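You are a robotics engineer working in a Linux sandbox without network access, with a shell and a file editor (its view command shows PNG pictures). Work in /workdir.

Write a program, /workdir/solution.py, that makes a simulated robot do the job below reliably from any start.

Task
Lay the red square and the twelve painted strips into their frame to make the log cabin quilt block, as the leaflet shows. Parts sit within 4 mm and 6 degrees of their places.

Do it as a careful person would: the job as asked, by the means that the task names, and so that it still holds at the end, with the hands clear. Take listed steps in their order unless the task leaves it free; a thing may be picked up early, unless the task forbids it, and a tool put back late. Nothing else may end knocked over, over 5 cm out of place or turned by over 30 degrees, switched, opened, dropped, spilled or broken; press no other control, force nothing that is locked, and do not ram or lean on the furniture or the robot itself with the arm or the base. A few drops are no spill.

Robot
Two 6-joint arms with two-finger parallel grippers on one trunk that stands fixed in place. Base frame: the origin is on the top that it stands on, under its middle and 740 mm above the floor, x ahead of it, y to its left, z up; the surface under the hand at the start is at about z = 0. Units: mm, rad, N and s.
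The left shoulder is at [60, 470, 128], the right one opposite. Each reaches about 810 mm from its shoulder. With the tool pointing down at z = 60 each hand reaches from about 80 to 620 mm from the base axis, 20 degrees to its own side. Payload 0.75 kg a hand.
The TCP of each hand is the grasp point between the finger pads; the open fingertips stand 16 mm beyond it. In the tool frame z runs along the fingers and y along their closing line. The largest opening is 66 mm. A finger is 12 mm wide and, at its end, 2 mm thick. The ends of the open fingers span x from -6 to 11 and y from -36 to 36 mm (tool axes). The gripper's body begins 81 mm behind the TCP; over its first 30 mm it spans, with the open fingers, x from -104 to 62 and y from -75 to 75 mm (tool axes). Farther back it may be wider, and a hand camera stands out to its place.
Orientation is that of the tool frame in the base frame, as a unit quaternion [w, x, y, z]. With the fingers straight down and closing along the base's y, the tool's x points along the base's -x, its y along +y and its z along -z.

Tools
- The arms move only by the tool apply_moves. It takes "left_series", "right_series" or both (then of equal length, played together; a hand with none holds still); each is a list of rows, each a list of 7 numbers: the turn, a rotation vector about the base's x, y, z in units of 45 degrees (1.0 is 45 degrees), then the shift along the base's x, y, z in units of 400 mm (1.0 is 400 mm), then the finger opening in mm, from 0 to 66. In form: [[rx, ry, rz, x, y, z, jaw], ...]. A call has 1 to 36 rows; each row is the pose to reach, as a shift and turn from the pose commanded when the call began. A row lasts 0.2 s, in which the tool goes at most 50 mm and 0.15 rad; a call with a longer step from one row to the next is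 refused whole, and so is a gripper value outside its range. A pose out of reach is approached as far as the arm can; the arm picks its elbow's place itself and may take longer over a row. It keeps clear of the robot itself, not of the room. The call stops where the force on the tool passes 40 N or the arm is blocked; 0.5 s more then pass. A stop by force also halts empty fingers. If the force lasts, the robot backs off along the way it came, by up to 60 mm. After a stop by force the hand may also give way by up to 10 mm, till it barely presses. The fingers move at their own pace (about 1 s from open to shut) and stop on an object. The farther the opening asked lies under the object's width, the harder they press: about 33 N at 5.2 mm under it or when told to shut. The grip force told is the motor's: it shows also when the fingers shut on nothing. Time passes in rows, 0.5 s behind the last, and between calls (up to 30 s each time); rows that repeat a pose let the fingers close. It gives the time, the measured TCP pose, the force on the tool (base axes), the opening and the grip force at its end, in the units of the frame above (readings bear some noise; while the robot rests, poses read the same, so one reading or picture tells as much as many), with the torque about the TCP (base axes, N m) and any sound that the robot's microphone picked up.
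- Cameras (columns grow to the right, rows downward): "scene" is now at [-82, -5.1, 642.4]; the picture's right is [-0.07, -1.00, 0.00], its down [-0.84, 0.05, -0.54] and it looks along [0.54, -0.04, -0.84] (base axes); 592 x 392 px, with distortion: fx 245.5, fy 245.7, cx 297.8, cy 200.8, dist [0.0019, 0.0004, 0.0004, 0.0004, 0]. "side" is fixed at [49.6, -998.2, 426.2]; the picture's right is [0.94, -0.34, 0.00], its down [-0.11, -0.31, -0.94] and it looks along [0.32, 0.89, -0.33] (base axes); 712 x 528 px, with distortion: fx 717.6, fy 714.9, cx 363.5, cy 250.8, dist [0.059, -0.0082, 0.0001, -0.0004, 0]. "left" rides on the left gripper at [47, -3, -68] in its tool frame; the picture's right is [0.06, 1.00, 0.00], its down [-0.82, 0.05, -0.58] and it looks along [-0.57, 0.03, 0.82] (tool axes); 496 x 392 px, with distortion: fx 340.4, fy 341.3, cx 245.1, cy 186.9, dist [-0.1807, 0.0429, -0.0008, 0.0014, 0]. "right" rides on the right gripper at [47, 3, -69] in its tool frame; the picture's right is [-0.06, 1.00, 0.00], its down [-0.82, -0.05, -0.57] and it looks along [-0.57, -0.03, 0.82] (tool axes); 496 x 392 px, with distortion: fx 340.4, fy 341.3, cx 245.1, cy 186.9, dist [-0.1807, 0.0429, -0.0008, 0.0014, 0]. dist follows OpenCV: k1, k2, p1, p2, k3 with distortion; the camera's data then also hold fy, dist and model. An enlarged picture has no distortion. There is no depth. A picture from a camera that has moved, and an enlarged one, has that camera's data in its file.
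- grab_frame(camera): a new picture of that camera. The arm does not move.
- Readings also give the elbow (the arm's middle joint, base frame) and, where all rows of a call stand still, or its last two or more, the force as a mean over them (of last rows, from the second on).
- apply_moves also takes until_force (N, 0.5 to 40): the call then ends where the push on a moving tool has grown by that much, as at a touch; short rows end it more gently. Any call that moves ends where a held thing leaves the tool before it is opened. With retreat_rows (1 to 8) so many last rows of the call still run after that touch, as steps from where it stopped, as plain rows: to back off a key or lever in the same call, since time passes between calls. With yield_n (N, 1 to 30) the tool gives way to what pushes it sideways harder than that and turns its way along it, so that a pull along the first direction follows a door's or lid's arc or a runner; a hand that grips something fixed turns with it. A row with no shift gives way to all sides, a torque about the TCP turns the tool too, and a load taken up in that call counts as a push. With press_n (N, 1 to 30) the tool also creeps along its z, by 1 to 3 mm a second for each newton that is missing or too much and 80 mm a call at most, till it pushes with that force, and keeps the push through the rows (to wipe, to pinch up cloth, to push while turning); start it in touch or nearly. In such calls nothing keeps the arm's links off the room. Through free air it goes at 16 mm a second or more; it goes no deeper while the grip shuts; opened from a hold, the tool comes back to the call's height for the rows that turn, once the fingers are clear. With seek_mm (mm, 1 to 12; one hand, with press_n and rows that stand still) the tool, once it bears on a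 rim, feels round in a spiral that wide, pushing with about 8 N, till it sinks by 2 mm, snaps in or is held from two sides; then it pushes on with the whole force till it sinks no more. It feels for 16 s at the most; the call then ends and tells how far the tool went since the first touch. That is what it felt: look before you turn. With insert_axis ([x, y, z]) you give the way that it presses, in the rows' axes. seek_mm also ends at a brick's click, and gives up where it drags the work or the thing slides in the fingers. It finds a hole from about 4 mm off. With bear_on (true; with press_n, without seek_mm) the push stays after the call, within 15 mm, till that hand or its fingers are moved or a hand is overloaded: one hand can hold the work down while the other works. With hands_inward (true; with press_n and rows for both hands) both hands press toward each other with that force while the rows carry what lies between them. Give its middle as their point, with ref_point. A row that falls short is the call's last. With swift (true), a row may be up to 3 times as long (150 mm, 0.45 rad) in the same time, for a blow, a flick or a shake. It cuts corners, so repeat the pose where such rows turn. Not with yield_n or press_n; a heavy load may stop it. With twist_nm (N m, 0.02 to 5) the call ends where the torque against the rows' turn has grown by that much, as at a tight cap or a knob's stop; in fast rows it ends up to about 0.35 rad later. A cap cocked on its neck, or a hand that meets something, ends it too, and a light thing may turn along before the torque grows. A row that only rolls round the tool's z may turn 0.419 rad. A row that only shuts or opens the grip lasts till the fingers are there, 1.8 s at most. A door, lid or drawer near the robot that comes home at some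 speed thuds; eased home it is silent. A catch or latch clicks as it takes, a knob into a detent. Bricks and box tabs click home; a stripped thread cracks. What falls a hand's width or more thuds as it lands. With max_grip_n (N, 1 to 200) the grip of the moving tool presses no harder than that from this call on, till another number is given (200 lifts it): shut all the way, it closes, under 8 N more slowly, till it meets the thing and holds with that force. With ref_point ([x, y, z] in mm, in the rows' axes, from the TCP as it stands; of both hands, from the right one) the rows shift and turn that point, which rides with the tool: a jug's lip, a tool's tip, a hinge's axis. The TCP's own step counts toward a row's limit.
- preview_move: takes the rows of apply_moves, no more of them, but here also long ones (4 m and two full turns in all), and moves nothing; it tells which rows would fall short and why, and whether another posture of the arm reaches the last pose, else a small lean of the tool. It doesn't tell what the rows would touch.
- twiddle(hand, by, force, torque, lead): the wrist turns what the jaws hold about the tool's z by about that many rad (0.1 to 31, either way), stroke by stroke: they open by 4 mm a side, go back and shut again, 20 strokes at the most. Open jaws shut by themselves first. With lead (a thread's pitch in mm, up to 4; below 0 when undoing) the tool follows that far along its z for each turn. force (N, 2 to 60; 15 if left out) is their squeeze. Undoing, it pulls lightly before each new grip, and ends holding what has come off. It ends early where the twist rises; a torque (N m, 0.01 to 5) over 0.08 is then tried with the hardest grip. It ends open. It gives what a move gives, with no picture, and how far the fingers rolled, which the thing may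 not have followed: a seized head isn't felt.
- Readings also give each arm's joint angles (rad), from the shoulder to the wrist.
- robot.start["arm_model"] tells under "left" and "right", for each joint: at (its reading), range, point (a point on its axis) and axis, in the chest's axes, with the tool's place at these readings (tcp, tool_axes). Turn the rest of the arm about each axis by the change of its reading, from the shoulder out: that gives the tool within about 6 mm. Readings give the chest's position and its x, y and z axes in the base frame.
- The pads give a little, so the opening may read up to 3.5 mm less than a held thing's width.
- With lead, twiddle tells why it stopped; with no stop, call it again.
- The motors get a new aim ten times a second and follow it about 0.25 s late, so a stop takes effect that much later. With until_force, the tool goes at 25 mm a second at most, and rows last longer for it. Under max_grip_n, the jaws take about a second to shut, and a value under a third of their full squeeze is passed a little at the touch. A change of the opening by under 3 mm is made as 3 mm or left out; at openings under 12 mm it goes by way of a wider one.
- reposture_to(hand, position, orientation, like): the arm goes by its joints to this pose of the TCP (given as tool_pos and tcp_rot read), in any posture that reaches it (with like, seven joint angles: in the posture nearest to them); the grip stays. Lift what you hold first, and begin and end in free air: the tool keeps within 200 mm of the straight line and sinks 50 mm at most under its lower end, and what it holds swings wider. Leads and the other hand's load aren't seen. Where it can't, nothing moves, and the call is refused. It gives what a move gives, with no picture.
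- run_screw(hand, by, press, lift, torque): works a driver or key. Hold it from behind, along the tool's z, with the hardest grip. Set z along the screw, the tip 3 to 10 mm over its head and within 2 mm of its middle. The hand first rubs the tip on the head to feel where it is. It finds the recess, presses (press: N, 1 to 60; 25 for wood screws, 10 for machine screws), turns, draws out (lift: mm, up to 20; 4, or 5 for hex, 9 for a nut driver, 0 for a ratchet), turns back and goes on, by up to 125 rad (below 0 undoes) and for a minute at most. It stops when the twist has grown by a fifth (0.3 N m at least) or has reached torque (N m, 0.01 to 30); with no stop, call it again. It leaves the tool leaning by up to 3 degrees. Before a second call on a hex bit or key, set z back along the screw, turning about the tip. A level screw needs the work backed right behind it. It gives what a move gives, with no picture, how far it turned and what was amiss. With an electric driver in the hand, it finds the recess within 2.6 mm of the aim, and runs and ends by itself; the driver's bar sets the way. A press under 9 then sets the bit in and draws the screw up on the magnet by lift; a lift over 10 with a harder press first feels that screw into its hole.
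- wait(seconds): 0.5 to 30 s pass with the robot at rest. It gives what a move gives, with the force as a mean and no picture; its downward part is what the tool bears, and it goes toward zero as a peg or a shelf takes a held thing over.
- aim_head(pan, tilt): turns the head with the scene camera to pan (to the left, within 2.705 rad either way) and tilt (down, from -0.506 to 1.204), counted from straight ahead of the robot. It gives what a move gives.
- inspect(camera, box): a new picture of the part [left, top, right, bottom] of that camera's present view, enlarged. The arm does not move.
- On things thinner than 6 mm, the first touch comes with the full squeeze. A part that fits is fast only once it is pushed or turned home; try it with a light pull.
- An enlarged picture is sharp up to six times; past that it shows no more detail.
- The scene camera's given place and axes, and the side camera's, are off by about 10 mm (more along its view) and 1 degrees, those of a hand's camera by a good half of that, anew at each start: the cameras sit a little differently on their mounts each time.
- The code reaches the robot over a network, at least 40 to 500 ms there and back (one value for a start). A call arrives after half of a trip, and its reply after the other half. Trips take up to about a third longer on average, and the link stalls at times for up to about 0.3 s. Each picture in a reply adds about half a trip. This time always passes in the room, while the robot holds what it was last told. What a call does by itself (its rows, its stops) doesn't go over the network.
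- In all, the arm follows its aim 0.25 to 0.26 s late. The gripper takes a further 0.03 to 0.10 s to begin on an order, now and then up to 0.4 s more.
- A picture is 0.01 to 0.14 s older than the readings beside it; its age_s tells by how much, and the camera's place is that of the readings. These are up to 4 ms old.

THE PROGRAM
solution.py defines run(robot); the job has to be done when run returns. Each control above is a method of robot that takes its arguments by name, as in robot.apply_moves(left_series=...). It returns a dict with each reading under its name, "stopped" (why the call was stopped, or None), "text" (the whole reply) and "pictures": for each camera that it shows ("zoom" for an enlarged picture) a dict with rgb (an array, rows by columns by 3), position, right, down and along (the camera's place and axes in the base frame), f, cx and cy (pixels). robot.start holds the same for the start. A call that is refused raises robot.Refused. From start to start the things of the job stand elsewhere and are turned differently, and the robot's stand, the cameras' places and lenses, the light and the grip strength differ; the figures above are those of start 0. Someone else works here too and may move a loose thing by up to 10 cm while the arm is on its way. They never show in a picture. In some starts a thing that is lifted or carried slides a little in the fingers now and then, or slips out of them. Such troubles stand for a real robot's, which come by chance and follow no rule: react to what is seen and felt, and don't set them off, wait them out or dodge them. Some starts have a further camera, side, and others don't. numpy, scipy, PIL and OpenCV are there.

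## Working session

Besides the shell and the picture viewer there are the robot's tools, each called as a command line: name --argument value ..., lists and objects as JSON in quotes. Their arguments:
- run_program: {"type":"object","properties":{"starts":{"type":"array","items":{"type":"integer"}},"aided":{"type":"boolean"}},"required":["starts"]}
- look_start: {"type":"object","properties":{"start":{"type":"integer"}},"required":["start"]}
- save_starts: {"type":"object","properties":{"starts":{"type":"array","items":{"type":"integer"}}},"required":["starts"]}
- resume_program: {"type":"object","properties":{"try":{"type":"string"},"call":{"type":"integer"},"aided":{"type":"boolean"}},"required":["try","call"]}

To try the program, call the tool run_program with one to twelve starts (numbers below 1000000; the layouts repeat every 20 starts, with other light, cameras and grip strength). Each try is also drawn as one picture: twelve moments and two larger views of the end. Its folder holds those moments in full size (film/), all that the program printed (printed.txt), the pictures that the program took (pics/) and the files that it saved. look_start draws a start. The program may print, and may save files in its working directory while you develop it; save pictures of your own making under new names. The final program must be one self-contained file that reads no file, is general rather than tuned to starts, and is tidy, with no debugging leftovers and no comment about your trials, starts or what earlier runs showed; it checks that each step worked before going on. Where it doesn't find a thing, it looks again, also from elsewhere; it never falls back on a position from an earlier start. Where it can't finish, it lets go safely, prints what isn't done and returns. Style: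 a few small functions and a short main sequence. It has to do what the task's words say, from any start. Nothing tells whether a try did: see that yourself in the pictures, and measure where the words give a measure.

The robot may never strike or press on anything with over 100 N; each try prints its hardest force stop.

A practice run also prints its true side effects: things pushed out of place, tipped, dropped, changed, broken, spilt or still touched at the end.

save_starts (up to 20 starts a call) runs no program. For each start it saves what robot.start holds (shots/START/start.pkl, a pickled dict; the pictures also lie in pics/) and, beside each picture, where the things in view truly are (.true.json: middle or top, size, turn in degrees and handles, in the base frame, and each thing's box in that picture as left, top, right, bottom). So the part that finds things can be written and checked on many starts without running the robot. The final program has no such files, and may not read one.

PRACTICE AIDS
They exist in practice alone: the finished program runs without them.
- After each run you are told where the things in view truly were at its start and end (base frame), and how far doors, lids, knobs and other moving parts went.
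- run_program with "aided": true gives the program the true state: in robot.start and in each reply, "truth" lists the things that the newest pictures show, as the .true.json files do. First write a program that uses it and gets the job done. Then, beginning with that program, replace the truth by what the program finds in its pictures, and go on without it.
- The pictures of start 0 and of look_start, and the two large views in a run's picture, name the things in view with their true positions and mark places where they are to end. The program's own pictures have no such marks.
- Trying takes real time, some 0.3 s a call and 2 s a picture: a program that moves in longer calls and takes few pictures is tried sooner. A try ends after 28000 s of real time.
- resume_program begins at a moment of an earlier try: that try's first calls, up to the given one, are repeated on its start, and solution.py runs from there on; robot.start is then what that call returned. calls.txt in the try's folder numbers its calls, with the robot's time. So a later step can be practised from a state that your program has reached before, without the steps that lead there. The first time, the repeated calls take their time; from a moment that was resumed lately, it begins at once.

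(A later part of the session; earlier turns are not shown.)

```bash
cd /workdir; ls; wc -l src/main.py; sed -n 1,380p src/main.py
```

```text
all.txt
dev
ds
log.txt
pics
runs
shots
solution.py
src
start0
1093 src/main.py
"""Lays the red square and the twelve strips into their frame as a log cabin block.

The scene camera finds the parts. The hand cameras measure them closely and calibrate the arms on the way.
Each strip is held by its upper edge, lowered beside its place, slid up to the block and let go.
Poses are 4 x 4 matrices in the base frame; units are mm and rad.
"""
from contextlib import suppress
from itertools import combinations, permutations, product

import cv2
import numpy as np
from scipy.linalg import block_diag
from scipy.spatial import ConvexHull

DEG = np.pi / 180
WIDE, THICK, ROUND = 22, 15, 1.5        # cross-section of a strip, and the radius of its edges
TABLE, BOARD, FLOOR = 0, 13, 24         # heights of the table, the board and the frame's floor
RIM = 8                                 # the frame's wall above its floor
DEPTH = 6                               # how far the fingertips reach down a part's sides
CRUISE = 75                             # height of the fingertips on the way
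BACK = 585                              # where the things behind the board begin

RED, CREAM, TEAL, YELLOW, BLUE, PINK, PURPLE, BROWN, BLACK, GREY = range(1, 11)
HSV_RANGES = {                          # in a picture balanced so that the board is grey 150
    GREY: ((0, 360), (0, .14), (88, 198)),
    BLACK: ((0, 360), (0, .3), (0, 88)),
    BROWN: ((352, 392), (.17, .75), (25, 165)),
    CREAM: ((0, 360), (0, .14), (198, 999)),
    RED: ((338, 364), (.48, 1), (45, 999)),
    PINK: ((288, 338), (.12, .7), (60, 999)),
    PURPLE: ((238, 288), (.17, 1), (35, 999)),
    BLUE: ((204, 238), (.32, 1), (45, 999)),
    TEAL: ((165, 204), (.32, 1), (40, 999)),
    YELLOW: ((44, 70), (.4, 1), (70, 999))}


class Setback(Exception):
    """A step did not work; the scene has to be looked at anew."""


# ---------------------------------------------------------------- geometry

def pose(shift=(0, 0, 0), turn=(0, 0, 0)):
    T = np.eye(4)
    T[:3, :3] = cv2.Rodrigues(np.array(turn, float))[0]
    T[:3, 3] = shift
    return T


def spin(angle):
    return pose(turn=(0, 0, angle))


def inv(T):
    return np.linalg.inv(T)


def apply(T, X):
    return X @ T[:3, :3].T + T[:3, 3]


def moved(T, step):
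    """T shifted by step[:3] and turned about its own origin by step[3:], in base axes."""
    out = pose(T[:3, 3] + step[:3], step[3:])
    out[:3, :3] = out[:3, :3] @ T[:3, :3]
    return out


def between(A, B):
    """The step that moves pose A to pose B."""
    return np.concatenate([B[:3, 3] - A[:3, 3], cv2.Rodrigues(B[:3, :3] @ A[:3, :3].T)[0].ravel()])


def at_height(T, z):
    return pose((0, 0, z - T[2, 3])) @ T


def heading(T):
    return np.arctan2(T[1, 0], T[0, 0])


def unit(v):
    return v / np.linalg.norm(v, axis=-1, keepdims=True)


def slack(across, turn, up=0, tilt=0):
    """How far a pose may be off, in mm and degrees."""
    return np.array([across, across, up, tilt * DEG, tilt * DEG, turn * DEG])


class Solid:
    """A convex body with points along its longer edges."""

    def __init__(self, corners, spacing=3, shortest=3):
        self.corners = corners = np.array(corners, float)
        self.planes = np.unique(ConvexHull(corners).equations.round(5) + 0, axis=0)
        touches = abs(corners @ self.planes[:, :3].T + self.planes[:, 3]) < .02
        rows = []
        for f, g in combinations(range(len(self.planes)), 2):
            ends = corners[touches[:, f] & touches[:, g]]
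            if len(ends) == 2 and (length := np.linalg.norm(ends[1] - ends[0])) > shortest:
                along = (ends[1] - ends[0]) / length
                rows += [[*(ends[0] + s * along), *along, f, g]
                         for s in np.linspace(1.5, length - 1.5, int(length / spacing) + 1)]
        rows = np.array(rows)
        self.points, self.along, self.faces = rows[:, :3], rows[:, 3:6], rows[:, 6:].astype(int)

    def entry(self, eye, X):
        """Where the rays from the eye (0) through the points X (1) enter the body."""
        start = self.planes[:, :3] @ eye + self.planes[:, 3]
        slope = (X - eye) @ self.planes[:, :3].T
        t = -start / np.where(abs(slope) < 1e-9, 1e-9, slope)
        enter, leave = np.where(slope < 0, t, 0).max(1), np.where(slope >= 0, t, np.inf).min(1)
        return np.where(enter < leave, enter, np.inf)


class Thing:
    """A painted thing with its pose T (None while unknown) and the share of its edges that a picture bore out."""

    def __init__(self, name, colour, solids, T=None, gripped=False):
        self.name, self.colour, self.solids, self.T, self.gripped = name, colour, solids, T, gripped
        self.slack, self.sought, self.seen, self.match = slack(0, 0), 0, 0, 0

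    def corners(self, T=None):
        return apply(self.T if T is None else T, np.concatenate([s.corners for s in self.solids]))

    def contains(self, X):
        """Whether any of these points lies inside."""
        X = apply(inv(self.T), X)
        return any((X @ s.planes[:, :3].T < -s.planes[:, 3]).all(1).any() for s in self.solids)


class Piece(Thing):
    """A part of the block; place is its pose in the frame, with x along it and y away from the middle."""

    def __init__(self, name, colour, size, place):
        self.size, self.place, self.laid = np.array([*size, THICK]), place, False
        half = self.size / 2 - .3 * ROUND
        super().__init__(name, colour, [Solid(list(product(*zip(-half, half))))])

    def bulk(self, T, margin):
        """Points all through the piece at pose T, grown by the margin."""
        return apply(T, np.array(list(product(*(np.linspace(-h, h, int(h / 5) + 2) for h in self.size / 2 + margin)))))

    def flat(self):
        return abs(self.T[2, :3]).argmax() == 2

    def stance(self):
        """Axes on the piece with z up and y between the faces to hold it by, and its size along them."""
        up = abs(self.T[2, :3]).argmax()
        y, z = np.eye(3)[1 if up == 2 else 2], np.eye(3)[up] * np.sign(self.T[2, up])
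        axes = np.transpose([np.cross(y, z), y, z])
        return block_diag(axes, 1), self.size @ abs(axes)

    def turns(self):
        """The turns about the upright after which it looks the same."""
        axes, size = self.stance()
        return [axes @ spin(k * np.pi / 2) @ axes.T for k in ((0, 1, 2, 3) if size[0] == size[1] else (0, 2))]


def make_pieces():
    """The leaflet's order: the square, then round it by the right, far, left and near side."""
    pieces = [Piece('red square', RED, (2 * WIDE, 2 * WIDE), pose((0, 0, THICK / 2)))]
    low, high = np.full(2, -WIDE), np.full(2, WIDE)
    paints = dict(cream=CREAM, teal=TEAL, yellow=YELLOW, blue=BLUE, pink=PINK, purple=PURPLE)
    for k, (paint, kind) in enumerate(product(paints, ('short', 'long'))):
        out = np.array([(0, -1), (1, 0), (0, 1), (-1, 0)][k % 4])
        middle = (low + high + out * (high - low + WIDE)) / 2
        place = pose((*middle, THICK / 2), (0, 0, np.arctan2(-out[0], out[1])))
        pieces.append(Piece(f'{kind} {paint} strip', paints[paint], ((high - low) @ abs(out[::-1]), WIDE), place))
        low, high = low + WIDE * np.minimum(out, 0), high + WIDE * np.maximum(out, 0)
    return pieces


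def make_frame():
    """Four mitred bars with a chamfer on the inside; the origin is the middle of the floor."""
    profile = (88.5, 0), (88.5, RIM - 2), (90.5, RIM), (104.5, RIM), (104.5, 0)
    bar = np.array([(r, side * r, z) for r, z in profile for side in (1, -1)])
    return Thing('frame', BROWN, [Solid(apply(spin(k * np.pi / 2), bar), 4, 100) for k in range(4)])


def make_fingers(opening, length=18, T=np.eye(4)):
    """The outline of the fingers over this length; the origin lies between their tips."""
    tip = np.array(list(product((-4.5, 4.5), (0, 5), [0])))
    taper = np.array(list(product((-.367, .206), (.106, .428), [-1])))
    wedge = np.r_[tip, tip + length * taper] + (0, opening / 2, 0)
    return Thing('fingers', BLACK, [Solid(wedge * (1, side, 1), length / 25, 6) for side in (1, -1)], T)


# ---------------------------------------------------------------- pictures

class View:
    """A picture with its camera's pose T and a colour label for each pixel."""

    def __init__(self, picture, grey=None, frame=None):
        self.f = np.array([picture['f'], picture.get('fy', picture['f'])])
        self.centre = np.array([picture['cx'], picture['cy']])
        self.dist = picture.get('dist', np.zeros(5))
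        axes = np.transpose([picture['right'], picture['down'], picture['along']])
        self.T = pose(picture['position'], cv2.Rodrigues(axes)[0])
        self.raw = cv2.GaussianBlur(picture['rgb'].astype(np.float32), (0, 0), .7)
        self.size = np.array(self.raw.shape[1::-1])
        self.grey = self.board_colour(frame) if grey is None else grey
        rgb = self.raw * (150 / self.grey).astype(np.float32)
        self.rgb = np.where(self.raw > 248, rgb.max(2, keepdims=True), rgb)
        self.label = self.classify()

    def board_colour(self, frame):
        """The commonest tint on the board, away from the frame if that is known."""
        X = np.array(list(product(range(205, 550, 5), range(-420, 320, 5), [BOARD])))
        uv = self.project(X[abs(apply(inv(frame.T), X)).max(1) > 130] if frame else X)
        u, v = uv[self.inside(uv)].astype(int).T
        rgb = self.raw[v, u]
        rgb = rgb[rgb.sum(1) > .6 * np.percentile(rgb.sum(1), 70)]
        tint = rgb / rgb.sum(1, keepdims=True)
        for _ in range(3):
            away = np.linalg.norm(tint - np.median(tint, 0), axis=1)
            rgb, tint = (a[away < np.percentile(away, 75)] for a in (rgb, tint))
        return np.median(rgb, 0)

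    def classify(self):
        hue, sat, val = cv2.split(cv2.cvtColor(self.rgb, cv2.COLOR_RGB2HSV))
        label = np.zeros(hue.shape, np.uint8)
        for colour, (h, s, v) in HSV_RANGES.items():
            label[((hue - h[0]) % 360 <= h[1] - h[0]) & (s[0] <= sat) & (sat <= s[1]) & (v[0] <= val) & (val <= v[1])] = colour
        black = (label == BLACK).astype(np.uint8)
        robot = cv2.dilate(cv2.morphologyEx(black, cv2.MORPH_OPEN, np.ones((13, 13))), np.ones((17, 17)))
        return np.where(black > robot, 0, label)

    def project(self, X):
        X = (X - self.T[:3, 3]) @ self.T[:3, :3]
        x, y = np.clip(X[..., :2] / np.maximum(X[..., 2:], 1), -1.6, 1.6).T
        k1, k2, p1, p2, _ = self.dist
        r = x * x + y * y
        gain = 1 + k1 * r + k2 * r * r
        bent = x * gain + 2 * p1 * x * y + p2 * (r + 2 * x * x), y * gain + p1 * (r + 2 * y * y) + 2 * p2 * x * y
        return np.array(bent).T * self.f + self.centre

    def inside(self, uv, margin=1):
        return ((uv >= margin) & (uv <= self.size - 1 - margin)).all(-1)

    def labels(self, uv):
        u, v = np.moveaxis(np.clip(uv.round().astype(int), 0, self.size - 1), -1, 0)
        return self.label[v, u]

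    def colours(self, uv):
        return cv2.remap(self.rgb, uv.astype(np.float32), None, cv2.INTER_LINEAR, borderMode=cv2.BORDER_REPLICATE)

    def shows(self, thing):
        return any(self.inside(self.project(apply(thing.T, s.points)), 4).any() for s in thing.solids)

    def hide(self, thing):
        """Marks what the thing covers as part of the robot."""
        for solid in thing.solids:
            uv = self.project(apply(thing.T, solid.points))
            cv2.fillConvexPoly(self.label, cv2.convexHull(uv.round().astype(np.int32)), BLACK)


def first_hit(things, eye, X):
    """For each ray from the eye through X: which thing it meets first (-1 for none), and where."""
    nearest, who = np.full(len(X), np.inf), np.full(len(X), -1)
    for i, thing in enumerate(things):
        back = inv(thing.T)
        for solid in thing.solids:
            t = solid.entry(apply(back, eye), apply(back, X))
            who[t < nearest] = i
            nearest = np.minimum(nearest, t)
    return who, nearest


def outline(view, thing):
    """Points round a thing's top and on its silhouette: place, direction, way outward, whether on the top, bulge.

    Sides that look very narrow do not count, nor do cream ones, which look like the board.
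    """
    rows = []
    for solid in thing.solids:
        X, along = apply(thing.T, solid.points), solid.along @ thing.T[:3, :3].T
        normals = solid.planes[solid.faces, :3] @ thing.T[:3, :3].T
        sight = unit(X - view.T[:3, 3])
        facing = (normals * sight[:, None]).sum(2) < 0
        top, rim = facing & (normals[..., 2] > .72) & (thing.colour < BROWN), facing.sum(1) == 1
        own = np.where(top.any(1), top.argmax(1), facing.argmax(1))
        face, other = normals[np.arange(len(X)), own], normals[np.arange(len(X)), 1 - own]
        pixels = THICK * abs((face * sight).sum(1)) * view.f[0] / np.linalg.norm(X - view.T[:3, 3], axis=1)
        clear = rim & (thing.colour != CREAM) & ((pixels > 5) | (thing.colour >= BROWN))
        keep = (top.any(1) & (rim | (not thing.gripped)) | clear) & view.inside(view.project(X), 4)
        leaving = other - face * (other * face).sum(1, keepdims=True)
        out = unit(np.cross(along, sight))
        out *= np.sign((out * leaving).sum(1, keepdims=True))
        rounding = ROUND * (1 - .7 * abs(normals @ out[..., None]).sum((1, 2))) * (rim & (thing.colour not in (CREAM, BROWN, BLACK)))
        rows.append(np.c_[X, along, out, top.any(1), rounding][keep])
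    return np.concatenate(rows)


def expected_edges(view, things, others, fine):
    """The outline points that nothing hides: owner, outline row, and whether the same paint goes on beyond."""
    eye, everything = view.T[:3, 3], things + others
    parts = [outline(view, thing) for thing in things]
    owner, rows = np.repeat(range(len(parts)), [len(p) for p in parts]), np.concatenate(parts)
    paint = np.array([thing.colour for thing in everything] + [0])
    X = rows[:, :3]
    pixel = rows[:, 6:9] * np.linalg.norm(X - eye, axis=1, keepdims=True) / view.f[0]
    who, where = (a.reshape(3, -1) for a in first_hit(everything, eye, np.r_[X + 2 * pixel, X - 2 * pixel, X + .01 * pixel]))
    crease = (paint[who[0]] == paint[owner]) & ((paint[owner] != CREAM) | (who[0] != owner))
    keep = (who[1] == owner) & (where[2] > .995) & (~crease | ((rows[:, 9] > 0) & fine))
    return owner[keep], rows[keep], crease[keep]


def step_along(view, line, tangent, colour, crease, s):
    """Where, at the places s on each line, the paint ends, and how clearly."""
    rgb = sum(view.colours(line + k * tangent[:, None]) for k in (-1.5, 0, 1.5)) / 3
    label, count = view.labels(line), len(s) - 16
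    pale = rgb.sum(2) * np.isin(label, (CREAM, GREY)) * (colour == CREAM)
    label = np.where(pale > 0, np.where(pale > .88 * pale.max(1, keepdims=True), CREAM, GREY), label)

    def at(a, k):
        return a[:, 8 + k:8 + k + count]

    before, here, after = (np.linalg.norm(at(rgb, k + 2) - at(rgb, k - 2), axis=2) for k in (-1, 0, 1))
    ok = (here >= before) & (here > after) & (here > 10) & (at(label, -4) == colour) & view.inside(at(line, 0), 3)
    ok &= crease | (at(label, 4) != colour) | (at(label, 8) != colour)
    ok &= (colour == BLACK) | ((at(label, 4) != BLACK) & (at(label, 6) != BLACK))
    score = ok * np.minimum(here, 60) * np.exp(-(s[8:-8] / s[-9]) ** 2)
    i, best = np.arange(len(line)), score.argmax(1)
    before, here, after, found = before[i, best], here[i, best], after[i, best], score[i, best] > 0
    offset = s[8 + best] + .25 * (after - before) / np.maximum(2 * here - after - before, 1e-6)
    return found * offset, found * np.minimum(here / 30, 1)


def find_edges(view, things, others, reach):
    """Seeks each expected edge point within reach (px): owner, place, px per mm across the edge, offset, weight."""
    owner, rows, crease = expected_edges(view, things, others, reach <= 4)
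    X = rows[:, :3] + rows[:, 6:9] * rows[:, 10:]
    if not len(X):
        return owner, X, X, X[:, 0], X[:, 0]
    uv, colour = view.project(X), np.array([thing.colour for thing in things])[owner]
    slope = np.stack([view.project(X + .1 * axis) - uv for axis in np.eye(3)], 2) / .1
    tangent = unit(np.einsum('nij,nj->ni', slope, rows[:, 3:6]))
    normal = tangent[:, ::-1] * (1, -1)
    normal *= np.sign(np.einsum('ni,nij,nj->n', normal, slope, rows[:, 6:9]))[:, None]
    s = np.arange(-reach - 4, reach + 4.1, .5)
    offset, weight = step_along(view, uv[:, None] + s[:, None] * normal[:, None], tangent, colour[:, None], crease[:, None], s)
    hidden = (view.labels(uv - 3 * normal) == BLACK) | (view.labels(uv + 3 * normal) == BLACK)
    keep = (weight > 0) | ~hidden | (colour == BLACK)
    return [a[keep] for a in (owner, X, np.einsum('ni,nij->nj', normal, slope), offset, weight)]


def fit(view, things, reaches, others=(), camera=np.zeros((6, 6))):
    """Moves the things (within their slack) and the camera (within that covariance) onto the picture's edges.

    The others only hide edges. Returns the camera's remaining covariance.
    """
    root = block_diag(*[np.diag(t.slack + 1e-7) for t in things], np.linalg.cholesky(camera + 1e-14 * np.eye(6)))
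    movers = things + [view]
    priors = [m.T for m in movers]
    for reach in reaches:
        owner, X, slope, offset, weight = find_edges(view, things, list(others), reach)
        origins = np.array([m.T[:3, 3] for m in movers])
        J = np.zeros((len(X), len(movers), 6))
        J[np.arange(len(X)), owner] = np.c_[slope, np.cross(X - origins[owner], slope)]
        J[:, -1] = -np.c_[slope, np.cross(X - origins[-1], slope)]
        J = J.reshape(len(X), len(root)) @ root
        away = np.linalg.solve(root, np.concatenate([between(T, m.T) for T, m in zip(priors, movers)]))
        step = np.zeros(len(root))
        for scale in (reach, reach / 2, reach / 4, reach / 4):
            trust = weight / (1 + ((offset - J @ step) / scale) ** 2) / 4
            H = J.T * trust @ J + np.eye(len(root))
            step = np.linalg.solve(H, J.T @ (trust * offset) - away)
        for mover, part in zip(movers, (root @ step).reshape(-1, 6)):
            mover.T = moved(mover.T, part)
    good = (weight > 0) & (abs(offset - J @ step) < .8 + .35 * np.linalg.norm(slope, axis=1))
    for i, thing in enumerate(things):
        thing.sought, thing.seen = (owner == i).sum(), good[owner == i].sum()
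        thing.match = thing.seen / max(1, thing.sought)
    return (root @ np.linalg.solve(H, root.T))[-6:, -6:]


def swing(view, things, span=54):
    """Turns a poorly known camera until the things roughly cover their colours in the picture."""
```

```bash
cd /workdir; sed -n 380,760p src/main.py
```

```text
    """Turns a poorly known camera until the things roughly cover their colours in the picture."""
    solids = [(t, s, s.corners.mean(0)) for t in things for s in t.solids]
    X = np.concatenate([apply(t.T, middle + .8 * (s.points[::5] - middle)) for t, s, middle in solids])
    colour = np.concatenate([np.full(len(s.points[::5]), t.colour) for t, s, _ in solids])
    near = view.inside(view.project(X), -span)
    uv, colour = view.project(X[near]) - view.centre, colour[near]
    shifts = np.array(list(product(range(-span, span + 1, 3), repeat=2)))
    best = (-np.inf,)
    for roll, zoom in product(np.arange(-8, 9, 2) * DEG, (.92, 1, 1.08)):
        spun = zoom * uv @ spin(roll)[:2, :2].T + view.centre + shifts[:, None]
        seen = view.labels(spun)
        score = (view.inside(spun) * np.where(seen == colour, 1, np.where(seen == BLACK, 0, -.5))).sum(1)
        best = max(best, (score.max(), roll, zoom, *shifts[score.argmax()]))
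    _, roll, zoom, du, dv = best
    depth = np.median(np.linalg.norm(X[near] - view.T[:3, 3], axis=1))
    view.T = view.T @ pose((0, 0, depth * (1 - 1 / zoom)), (dv / view.f[0], -du / view.f[0], -roll))


def search(views, thing, others):
    """Lays the thing's shape on its colour as seen from above; yields the likeliest flat poses."""
    level = FLOOR + 5 if thing.colour == BROWN else BOARD + (THICK if thing.colour == CREAM else THICK / 2)
    grid = np.moveaxis(np.mgrid[-30:660:2, -710:610:2, level:level + 1][..., 0], 0, -1)
    paint = np.zeros(grid.shape[:2], np.float32)
    for view in views:
        uv = view.project(grid)
        hits = view.inside(uv) & (view.labels(uv) == thing.colour)
        hits[hits] = first_hit([t for t in others if t.colour == thing.colour], view.T[:3, 3], grid[hits])[0] < 0
        paint[hits] = 1
    paint, scores = cv2.GaussianBlur(paint, (0, 0), 2), []
    angles = np.arange(0, 90 if thing.colour in (RED, BROWN) else 180, 4) * DEG - np.pi / 4
    for angle in angles:
        shape = np.zeros((171, 171), np.float32)
        for solid in thing.solids:
            corners = apply(spin(angle), solid.corners)[:, 1::-1] / 2 + 85
            cv2.fillConvexPoly(shape, cv2.convexHull(corners.round().astype(np.int32)), 1)
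        halo = cv2.dilate(shape, np.ones((15, 15))) - cv2.dilate(shape, np.ones((9, 9)))
        scores.append(cv2.filter2D(paint, -1, shape / shape.sum() - halo / halo.sum(), borderType=cv2.BORDER_CONSTANT))
    best, turn = np.max(scores, 0), np.argmax(scores, 0)
    best[:35] = best[-35:] = best[:, :35] = best[:, -35:] = 0
    for _ in range(5):
        _, score, _, (j, i) = cv2.minMaxLoc(best)
        if score > .25:
            yield pose(grid[i, j], (0, 0, angles[turn[i, j]]))
        cv2.circle(best, (j, i), 20, 0, -1)


def ground_of(view, piece):
    """Whether a piece outside the frame seems to rest on the board or on the table."""
    axes, size = piece.stance()
    ring = apply(piece.T @ axes, (size / 2 + (15, 15, 0)) * list(product((-1, -.5, 0, .5, 1), (-1, 1), [-1])))
    low = ring[ring[:, 2] < ring[:, 2].min() + 6]
    return BOARD if (view.labels(view.project(low)) == GREY).mean() > .15 else TABLE


def settled(view, piece, ground, others):
    """The piece's pose slid along the line of sight until it rests on the ground or on other things."""
    ray, lowest = piece.T[:3, 3] - view.T[:3, 3], piece.corners()[:, 2].min() - .3
    levels = sorted({ground, ground + THICK, FLOOR + RIM, FLOOR + THICK})
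    poses = [moved(piece.T, np.r_[ray * (z - lowest) / ray[2], 0, 0, 0]) for z in levels]
    return next((T for T in poses if not any(t.contains(piece.bulk(T, -3.5)) for t in others)), poses[0])


def pin_down(view, piece, others, reach):
    """Finds how a piece lies near its supposed pose: flat, on edge or tilted. The frame is first of the others.

    Returns how sure that is; 0 if it is not there.
    """
    flat = pose(piece.T[:3, 3], (0, 0, heading(piece.T)))
    guesses = [(flat, 0, .18), (piece.T, 8, .02), (flat @ pose(turn=(np.pi / 2, 0, 0)), 0, .05)]
    tilts = (25, 0), (-25, 0), (0, 20), (0, -20), (60, 0), (-60, 0), (0, 90)
    guesses += [(flat @ pose(turn=(roll * DEG, pitch * DEG, 0)), 8, 0) for roll, pitch in tilts]
    grounds = [FLOOR] if abs(apply(inv(others[0].T), flat[:3, 3])[:2]).max() < 95 else [BOARD, TABLE]
    vague = np.clip(np.linalg.norm(flat[:3, 3] - view.T[:3, 3]) / 600, .5, 1)
    best = 0, 0, piece.T, piece.slack
    for guess, free, bonus in guesses:
        for piece.T, ground in product([guess], grounds):
            piece.T, piece.slack = settled(view, piece, ground, others), slack(8, 8, free, free)
            fit(view, [piece], (reach, reach / 2, 4, 2.5, 2.5), others)
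            piece.T, piece.slack = settled(view, piece, ground, others), slack(3, 3, 0, free / 4)
            fit(view, [piece], (2.5,), others)
            score = piece.match + vague * bonus - .06 * (ground not in (FLOOR, ground_of(view, piece)))
            if piece.match > .6 and piece.seen > 15 and score > best[0]:
                best = score, piece.match, piece.T, piece.slack
        if best[0] > .99:
            break
    score, piece.match, piece.T, piece.slack = best
    return score


# ---------------------------------------------------------------- arms

def squared(hold):
    """A piece's pose in the hand once the fingers have squared and centred it."""
    axis = hold[:3, abs(hold[1, :3]).argmax()]
    return moved(hold, np.r_[0, -hold[1, 3], 0, np.cross(axis * np.sign(axis[1]), (0, 1, 0))])


class Arm:
    """An arm that is moved by its true fingertip pose: it makes up for joint friction and calibrates itself."""

    JOINTS = [0, 1, 3, 4, 5, 6]
    FINEST = np.array([1.6, 2.2, 3, 1.5, 1.5, 4]) / 1000        # the least step worth asking of a joint
    WEIGHTS = np.array([1, 1, 1, 120, 120, 120])                # shifts against turns
    BODY = np.array(list(product((-108, -25, 60), (-75, 0, 75), (-98, -128))))

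    def __init__(self, robot, hand):
        self.robot, self.hand, self.side = robot, hand, 1 if hand == 'left' else -1
        model, chest = robot.start['arm_model'][hand], np.array(robot.start['chest position'])
        self.zero, axes, self.limits, points = (np.array(model[k])[self.JOINTS] for k in ('at', 'axis', 'range', 'point'))
        self.axes, self.points = unit(axes), points + chest
        self.tool = pose(model['tcp'] + chest, cv2.Rodrigues(np.transpose(model['tool_axes']))[0])
        self.read(robot.start)
        self.bias, self.way, self.aim = np.zeros(6), np.zeros(6), self.q - self.lag(self.q, 0)
        self.jaw, self.held, self.hold, self.parked = 66, None, None, False
        self.offsets, self.base, self.tip, self.fix = np.zeros(6), np.eye(4), pose((3.5, 0, 17)), np.zeros(6)
        self.doubt = np.diag(np.r_[np.full(6, .04), slack(10, 1, 3, .3), slack(2, .5, 2, .5)] ** 2)
        self.mount = self.grey = None

    def meet_camera(self, frame):
        """Measures the camera's colour cast on the board, and from the fingers' outline where it sits."""
        view = View(self.robot.grab_frame(camera=self.hand)['pictures'][self.hand], frame=frame)
        view.T = inv(self.where()) @ view.T
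        fit(view, [make_fingers(self.width)], (45, 25, 12, 6, 3, 2.5), camera=np.diag(slack(8, .3, 8, .3) ** 2))
        self.mount, self.grey = view.T, view.grey

    def forward(self, q):
        """The tool's pose at these joint angles, and its Jacobian."""
        T, axes, points = np.eye(4), [], []
        for axis, point, angle in zip(self.axes, self.points, q - self.zero):
            axes.append(T[:3, :3] @ axis)
            points.append(apply(T, point))
            turn = pose(turn=axis * angle)
            turn[:3, 3] = point - apply(turn, point)
            T = T @ turn
        T = T @ self.tool
        return T, np.c_[np.cross(axes, T[:3, 3] - points), axes].T

    def inverse(self, goal, q):
        for _ in range(15):
            T, J = self.forward(q)
            step = np.linalg.solve(J, between(T, goal))
            q = q + step / max(1, abs(step).max() / .4)
            q[2] = max(q[2], .1)
            if abs(step).max() < 1e-4:
                break
        return q

    def nearest(self, goal, plain):
        """Joint angles near the plain ones that reach the goal as well as the arm can."""
        q = plain
        for _ in range(4):
            T, J = self.forward(q)
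            A, b = np.r_[J * self.WEIGHTS[:, None], 50 * np.eye(6)], np.r_[between(T, goal) * self.WEIGHTS, 50 * (plain - q)]
            q = q + np.linalg.lstsq(A, b, rcond=None)[0]
            q[2] = max(q[2], min(plain[2], .25))
        return q

    def where(self):
        """The true pose of the fingertips."""
        return moved(self.base @ self.forward(self.q + self.offsets)[0] @ self.tip, self.fix)

    def joints_for(self, T):
        """The joint readings that put the fingertips at T."""
        goal = inv(self.base) @ moved(T, -self.fix) @ inv(self.tip)
        x, y, _ = goal[:3, 3] - self.points[0]
        waist = -self.side * np.arctan2(y, x)
        roll = waist + self.side * np.arctan2(-T[0, 1], T[1, 1])
        q = self.inverse(goal, np.array([waist, .3, 1.2, 0, 1.5, roll])) - self.offsets
        q[5] = (q[5] + np.pi) % (2 * np.pi) - np.pi
        return q

    def strain(self, T):
        """How awkward it is to work at T and above it; infinite out of reach or where the gripper's body has no room."""
        body = apply(T, self.BODY)
        if (body[:, 0] > BACK + .7 * body[:, 2]).any() or body[:, 2].min() < 20:
            return np.inf
        if np.hypot(*body.T[:2]).min() < 50 or np.hypot(*(body - self.points[0]).T[:2]).min() < 115:
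            return np.inf
        if np.linalg.norm(apply(T, np.array([0, 0, -217])) - self.points[1]) > 610:
            return np.inf
        low, high = self.joints_for(T), self.joints_for(at_height(T, CRUISE))
        if low[2] < .4 or high[2] < .25 or low[4] < .4 or (abs(low - self.limits.mean(1)) > np.ptp(self.limits, axis=1) / 2 - .15).any():
            return np.inf
        return 8 * max(0, .7 - low[2]) + .1 * abs(low[5])

    def lag(self, q, way):
        """How far weight and friction keep the joints from their aims when they arrive at q, turning this way."""
        sag = .042 * np.linalg.norm((self.forward(q)[0][:3, 3] - self.points[1])[:2])
        return (np.array([0, sag, 8.5, 0, 1, 0]) - way * np.array([6.2, 4.5 + .4 * sag, 7, 2.5, 2.2, 5])) / 1000

    def read(self, reply):
        w, *xyz = reply[self.hand + '_tcp_rot']
        T = pose(reply[self.hand + '_tool_pos'], unit(np.array(xyz)) * 2 * np.arctan2(np.linalg.norm(xyz), w))
        self.q = self.inverse(T, np.array(reply[self.hand + '_joint angles'])[self.JOINTS])
        self.width, self.borne = reply[self.hand + '_width'], reply[self.hand + '_wrist_force'][2]

    def play(self, aims):
        """Sends joint aims as rows; a stop is a setback."""
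        poses = [self.forward(self.aim)[0]]
        for aim in aims:
            step = between(poses[-1], self.forward(aim)[0])
            count = int(max(np.linalg.norm(step[:3]) / 48, np.linalg.norm(step[3:]) / .144)) + 1
            poses += [moved(poses[-1], step * k / count) for k in range(1, count + 1)]
        for first in range(0, len(poses) - 1, 36):
            steps = [between(poses[first], T) for T in poses[first + 1:first + 37]]
            rows = [np.r_[step[3:] / (45 * DEG), step[:3] / 400, self.jaw].tolist() for step in steps]
            reply = self.robot.apply_moves(**{self.hand + '_series': rows})
            self.read(reply)
            if reply['stopped']:
                break
        self.aim = aims[-1]
        if reply['stopped'] or abs(self.q - self.aim).max() > .12:
            self.aim = self.q - self.lag(self.q, 0)
            raise Setback(f'the {self.hand} arm stopped: {reply["stopped"] or "it fell short"}')

    def line_to(self, goal):
        """Joint angles along a line with a soft start and end. It bends where the held piece would swing low or far."""
        (start, J), end, change = self.forward(self.q), self.forward(goal)[0], goal - self.q
        length, turn = np.linalg.norm((end - start)[:3, 3]), max(np.linalg.norm(J[3:] @ change), .7 * abs(change).max())
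        count, path = int(max(length / 27, turn / .08, np.sqrt(length / 2))) + 2, [self.q]
        load = apply(self.tip, self.held.corners(self.hold) if self.held else np.array([(0, -36, 0), (0, 36, 0)]))
        ends = np.array([apply(start, load), apply(end, load)])
        low, far = ends[..., 2].min(1), max(BACK, ends[..., 0].max())
        for share in (1 - np.cos(np.linspace(0, np.pi, count + 1)[1:])) / 2:
            plain = self.q + share * change
            T = self.forward(plain)[0]
            T[:3, 3] = (start + share * (end - start))[:3, 3]
            x, _, z = apply(T, load).T
            T[:3, 3] += min(0, far - x.max()), 0, max(0, np.interp(share, (0, 1), low) - z.min())
            path.append(self.nearest(T, plain))

    def step_to(self, goal):
        """One move, with each joint's aim led by its lag; the wrist makes up for joints that stay."""
        J = self.forward(goal)[1] * self.WEIGHTS[:, None]
        rest = np.where(abs(goal - self.q) < self.FINEST, goal - self.q, 0)
        goal = goal - rest
        goal[3:5] += np.linalg.lstsq(J[:, 3:5], J @ rest, rcond=None)[0]
        path = self.line_to(goal)
        apart = abs(goal - path) > self.FINEST
        active, last = apart.any(0), len(path) - 1 - apart[::-1].argmax(0)
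        way = np.where(active, np.sign(goal - path[last, range(6)]), self.way)
        self.bias, self.way = self.bias * np.where((way == self.way) & (abs(goal - path[0]) < .03), 1, .3), way
        aims = np.where(active, [q - self.lag(q, way) - self.bias for q in path[1:]], self.aim)
        self.play([*aims, aims[-1]])
        self.bias = np.clip(self.bias + active * .6 * (self.q - goal), -.012, .012)

    def move(self, T, within=None):
        """Goes to T; with a tolerance, which grows with each try, corrects until it is that near. Returns what is left."""
        goal, self.parked = self.joints_for(T), False
        if goal[2] <= .1:
            raise Setback(f'the {self.hand} arm does not reach that far')
        for growth in np.arange(1, 3, .3):
            self.step_to(goal)
            error = between(self.where(), T)
            if not within or self.borne > 10 or np.linalg.norm(error * (1, 1, 1, 40, 40, 60)) < within * growth:
                break
        return error[:3]

    def set_jaw(self, opening):
        self.jaw = opening
        self.play([self.aim] * 2)

    def rise(self):
        if self.where()[2, 3] < CRUISE - 10:
            self.move(at_height(self.where(), CRUISE))

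    def park(self):
        """Goes out of the way, where a move to a given pose also tells what the motors aim at."""
        if self.parked:
            return
        spot = pose((280, 470 * self.side, 220), (0, np.pi, 0))
        self.rise()
        self.move(spot)
        self.read(self.robot.reposture_to(hand=self.hand, position=spot[:3, 3].tolist(), orientation=[0, 0, 1, 0],
                                          like=np.insert(self.q, 2, 0).tolist()))
        self.aim, self.bias, self.parked = self.inverse(spot, self.q), np.zeros(6), True

    def view(self):
        view = View(self.robot.grab_frame(camera=self.hand)['pictures'][self.hand], self.grey)
        view.T = self.where() @ self.mount
        view.hide(make_fingers(self.width, 65, self.where()))
        return view

    def overhead(self, piece, tool):
        """A pose above the tool's, as far back as it takes for the hand camera to see the piece's near end."""
        T, back = at_height(tool, CRUISE), pose(15 * unit(tool[:3, 0] * (1, 1, 0)))
        while True:
            _, down, ahead = apply(inv(T @ self.mount), piece.corners()).T
            if (down / ahead).min() > -.45 or self.strain(back @ T) == np.inf:
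                return T
            T = back @ T

    def measure_hold(self, view):
        """Finds how the held piece sits in the fingers, and hides it in the picture."""
        piece = Thing(self.held.name, self.held.colour, self.held.solids, gripped=True)
        for swung in (0, 15, -15, 30, -30):
            piece.T, piece.slack = self.where() @ pose(turn=(0, swung * DEG, 0)) @ self.hold, slack(.6, 1, 3, 3)
            fit(view, [piece], (25, 12, 6, 3, 2.5))
            if piece.match > .55:
                view.hide(piece)
                self.hold = squared(inv(self.where()) @ piece.T)
                return
        raise Setback(f'the {piece.name} is not well in hand')

    def sensitivity(self):
        """How the camera's pose changes with the joint offsets, the base and the tip."""
        def shifted(point):
            return np.block([[np.eye(3), np.cross(point - camera, np.eye(3)).T], [np.zeros((3, 3)), np.eye(3)]])

        tip, (tool, J) = self.where(), self.forward(self.q + self.offsets)
        camera = (tip @ self.mount)[:3, 3]
        return np.c_[shifted(tool[:3, 3]) @ J, shifted(np.zeros(3)), shifted(tip[:3, 3]) @ np.kron(np.eye(2), tip[:3, :3])]

    def sight(self, view, things):
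        """Fits the picture to the things and learns from it where the arm truly is (a Kalman update)."""
        self.fix, G = np.zeros(6), self.sensitivity()
        prior = G @ self.doubt @ G.T + np.diag(slack(.6, .25, .6, .25) ** 2)
        view.T = expected = self.where() @ self.mount
        if np.trace(prior[:3, :3]) > 15 ** 2:
            swing(view, things)
        things = [thing for thing in things if view.shows(thing)]
        if not things:
            return False
        before = [thing.T for thing in things]
        left = fit(view, things, (18, 10, 6, 4, 2.5, 2.5), camera=prior)
        for thing, T in zip(things, before):
            if thing.match < .5:
                thing.T = T
        if sum(thing.seen for thing in things if thing.match > .6) < 40:
            view.T = expected
            return False
        gain = self.doubt @ G.T @ np.linalg.inv(prior)
        change = gain @ between(expected, view.T)
        self.doubt = self.doubt - gain @ (prior - left) @ gain.T
        self.offsets = self.offsets + change[:6]
        self.base, self.tip = pose(change[6:9], change[9:12]) @ self.base, self.tip @ pose(change[12:15], change[15:])
        self.fix = between(self.where(), view.T @ inv(self.mount))
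        return True


# ---------------------------------------------------------------- the job

def grips(piece):
    """Ways to take a piece, the best first: their cost and the fingertips' pose on it before and after they shut."""
    axes, size = piece.stance()
    options = []
    for lean, roll, share in product((0, 10, -10, 20, -20, 30, -30), (0, 12, -12, 24, -24), (0, .15, -.15, .3, -.3)):
        height = size[2] / 2 - DEPTH + 2 * abs(np.sin(lean * DEG)) - abs(roll) / 16
        spot, tool = axes @ pose((share * size[0], 0, height)), pose(turn=(0, np.pi + lean * DEG, 0))
        cost = (lean / 13) ** 2 + (share / .18) ** 2 + abs(roll) / 1.5
        options.append((cost, spot @ pose(turn=(roll * DEG, 0, 0)) @ tool, spot @ tool))
    return sorted(options, key=lambda option: option[0])


def best_view(views, T):
    return min(views, key=lambda view: np.linalg.norm(view.project(T[:3, 3]) / view.size - .5))


class Scene:
    """Where the frame and the pieces are, as the scene camera tells."""

    def __init__(self, robot):
        self.robot, self.frame, self.pieces = robot, make_frame(), make_pieces()
        self.overview = self.fix = None

    def things(self, but=None):
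        return [t for t in [self.frame] + self.pieces if t.T is not None and t is not but]

    def zoom(self, middle, half):
        """An enlarged picture of a part of the table."""
        if self.overview is None:
            self.robot.aim_head(pan=-.12, tilt=.95)
            self.overview = View(self.robot.grab_frame(camera='scene')['pictures']['scene'])
        uv = self.overview.project(np.add((*middle, BOARD), list(product((-half, half), (-half, half), [0]))))
        box = np.r_[np.maximum(uv.min(0), 0), np.minimum(uv.max(0), self.overview.size)].astype(int).tolist()
        view = View(self.robot.inspect(camera='scene', box=box)['pictures']['zoom'], self.overview.grey)
        if self.fix is not None:
            view.T = self.fix @ view.T
        return view
```

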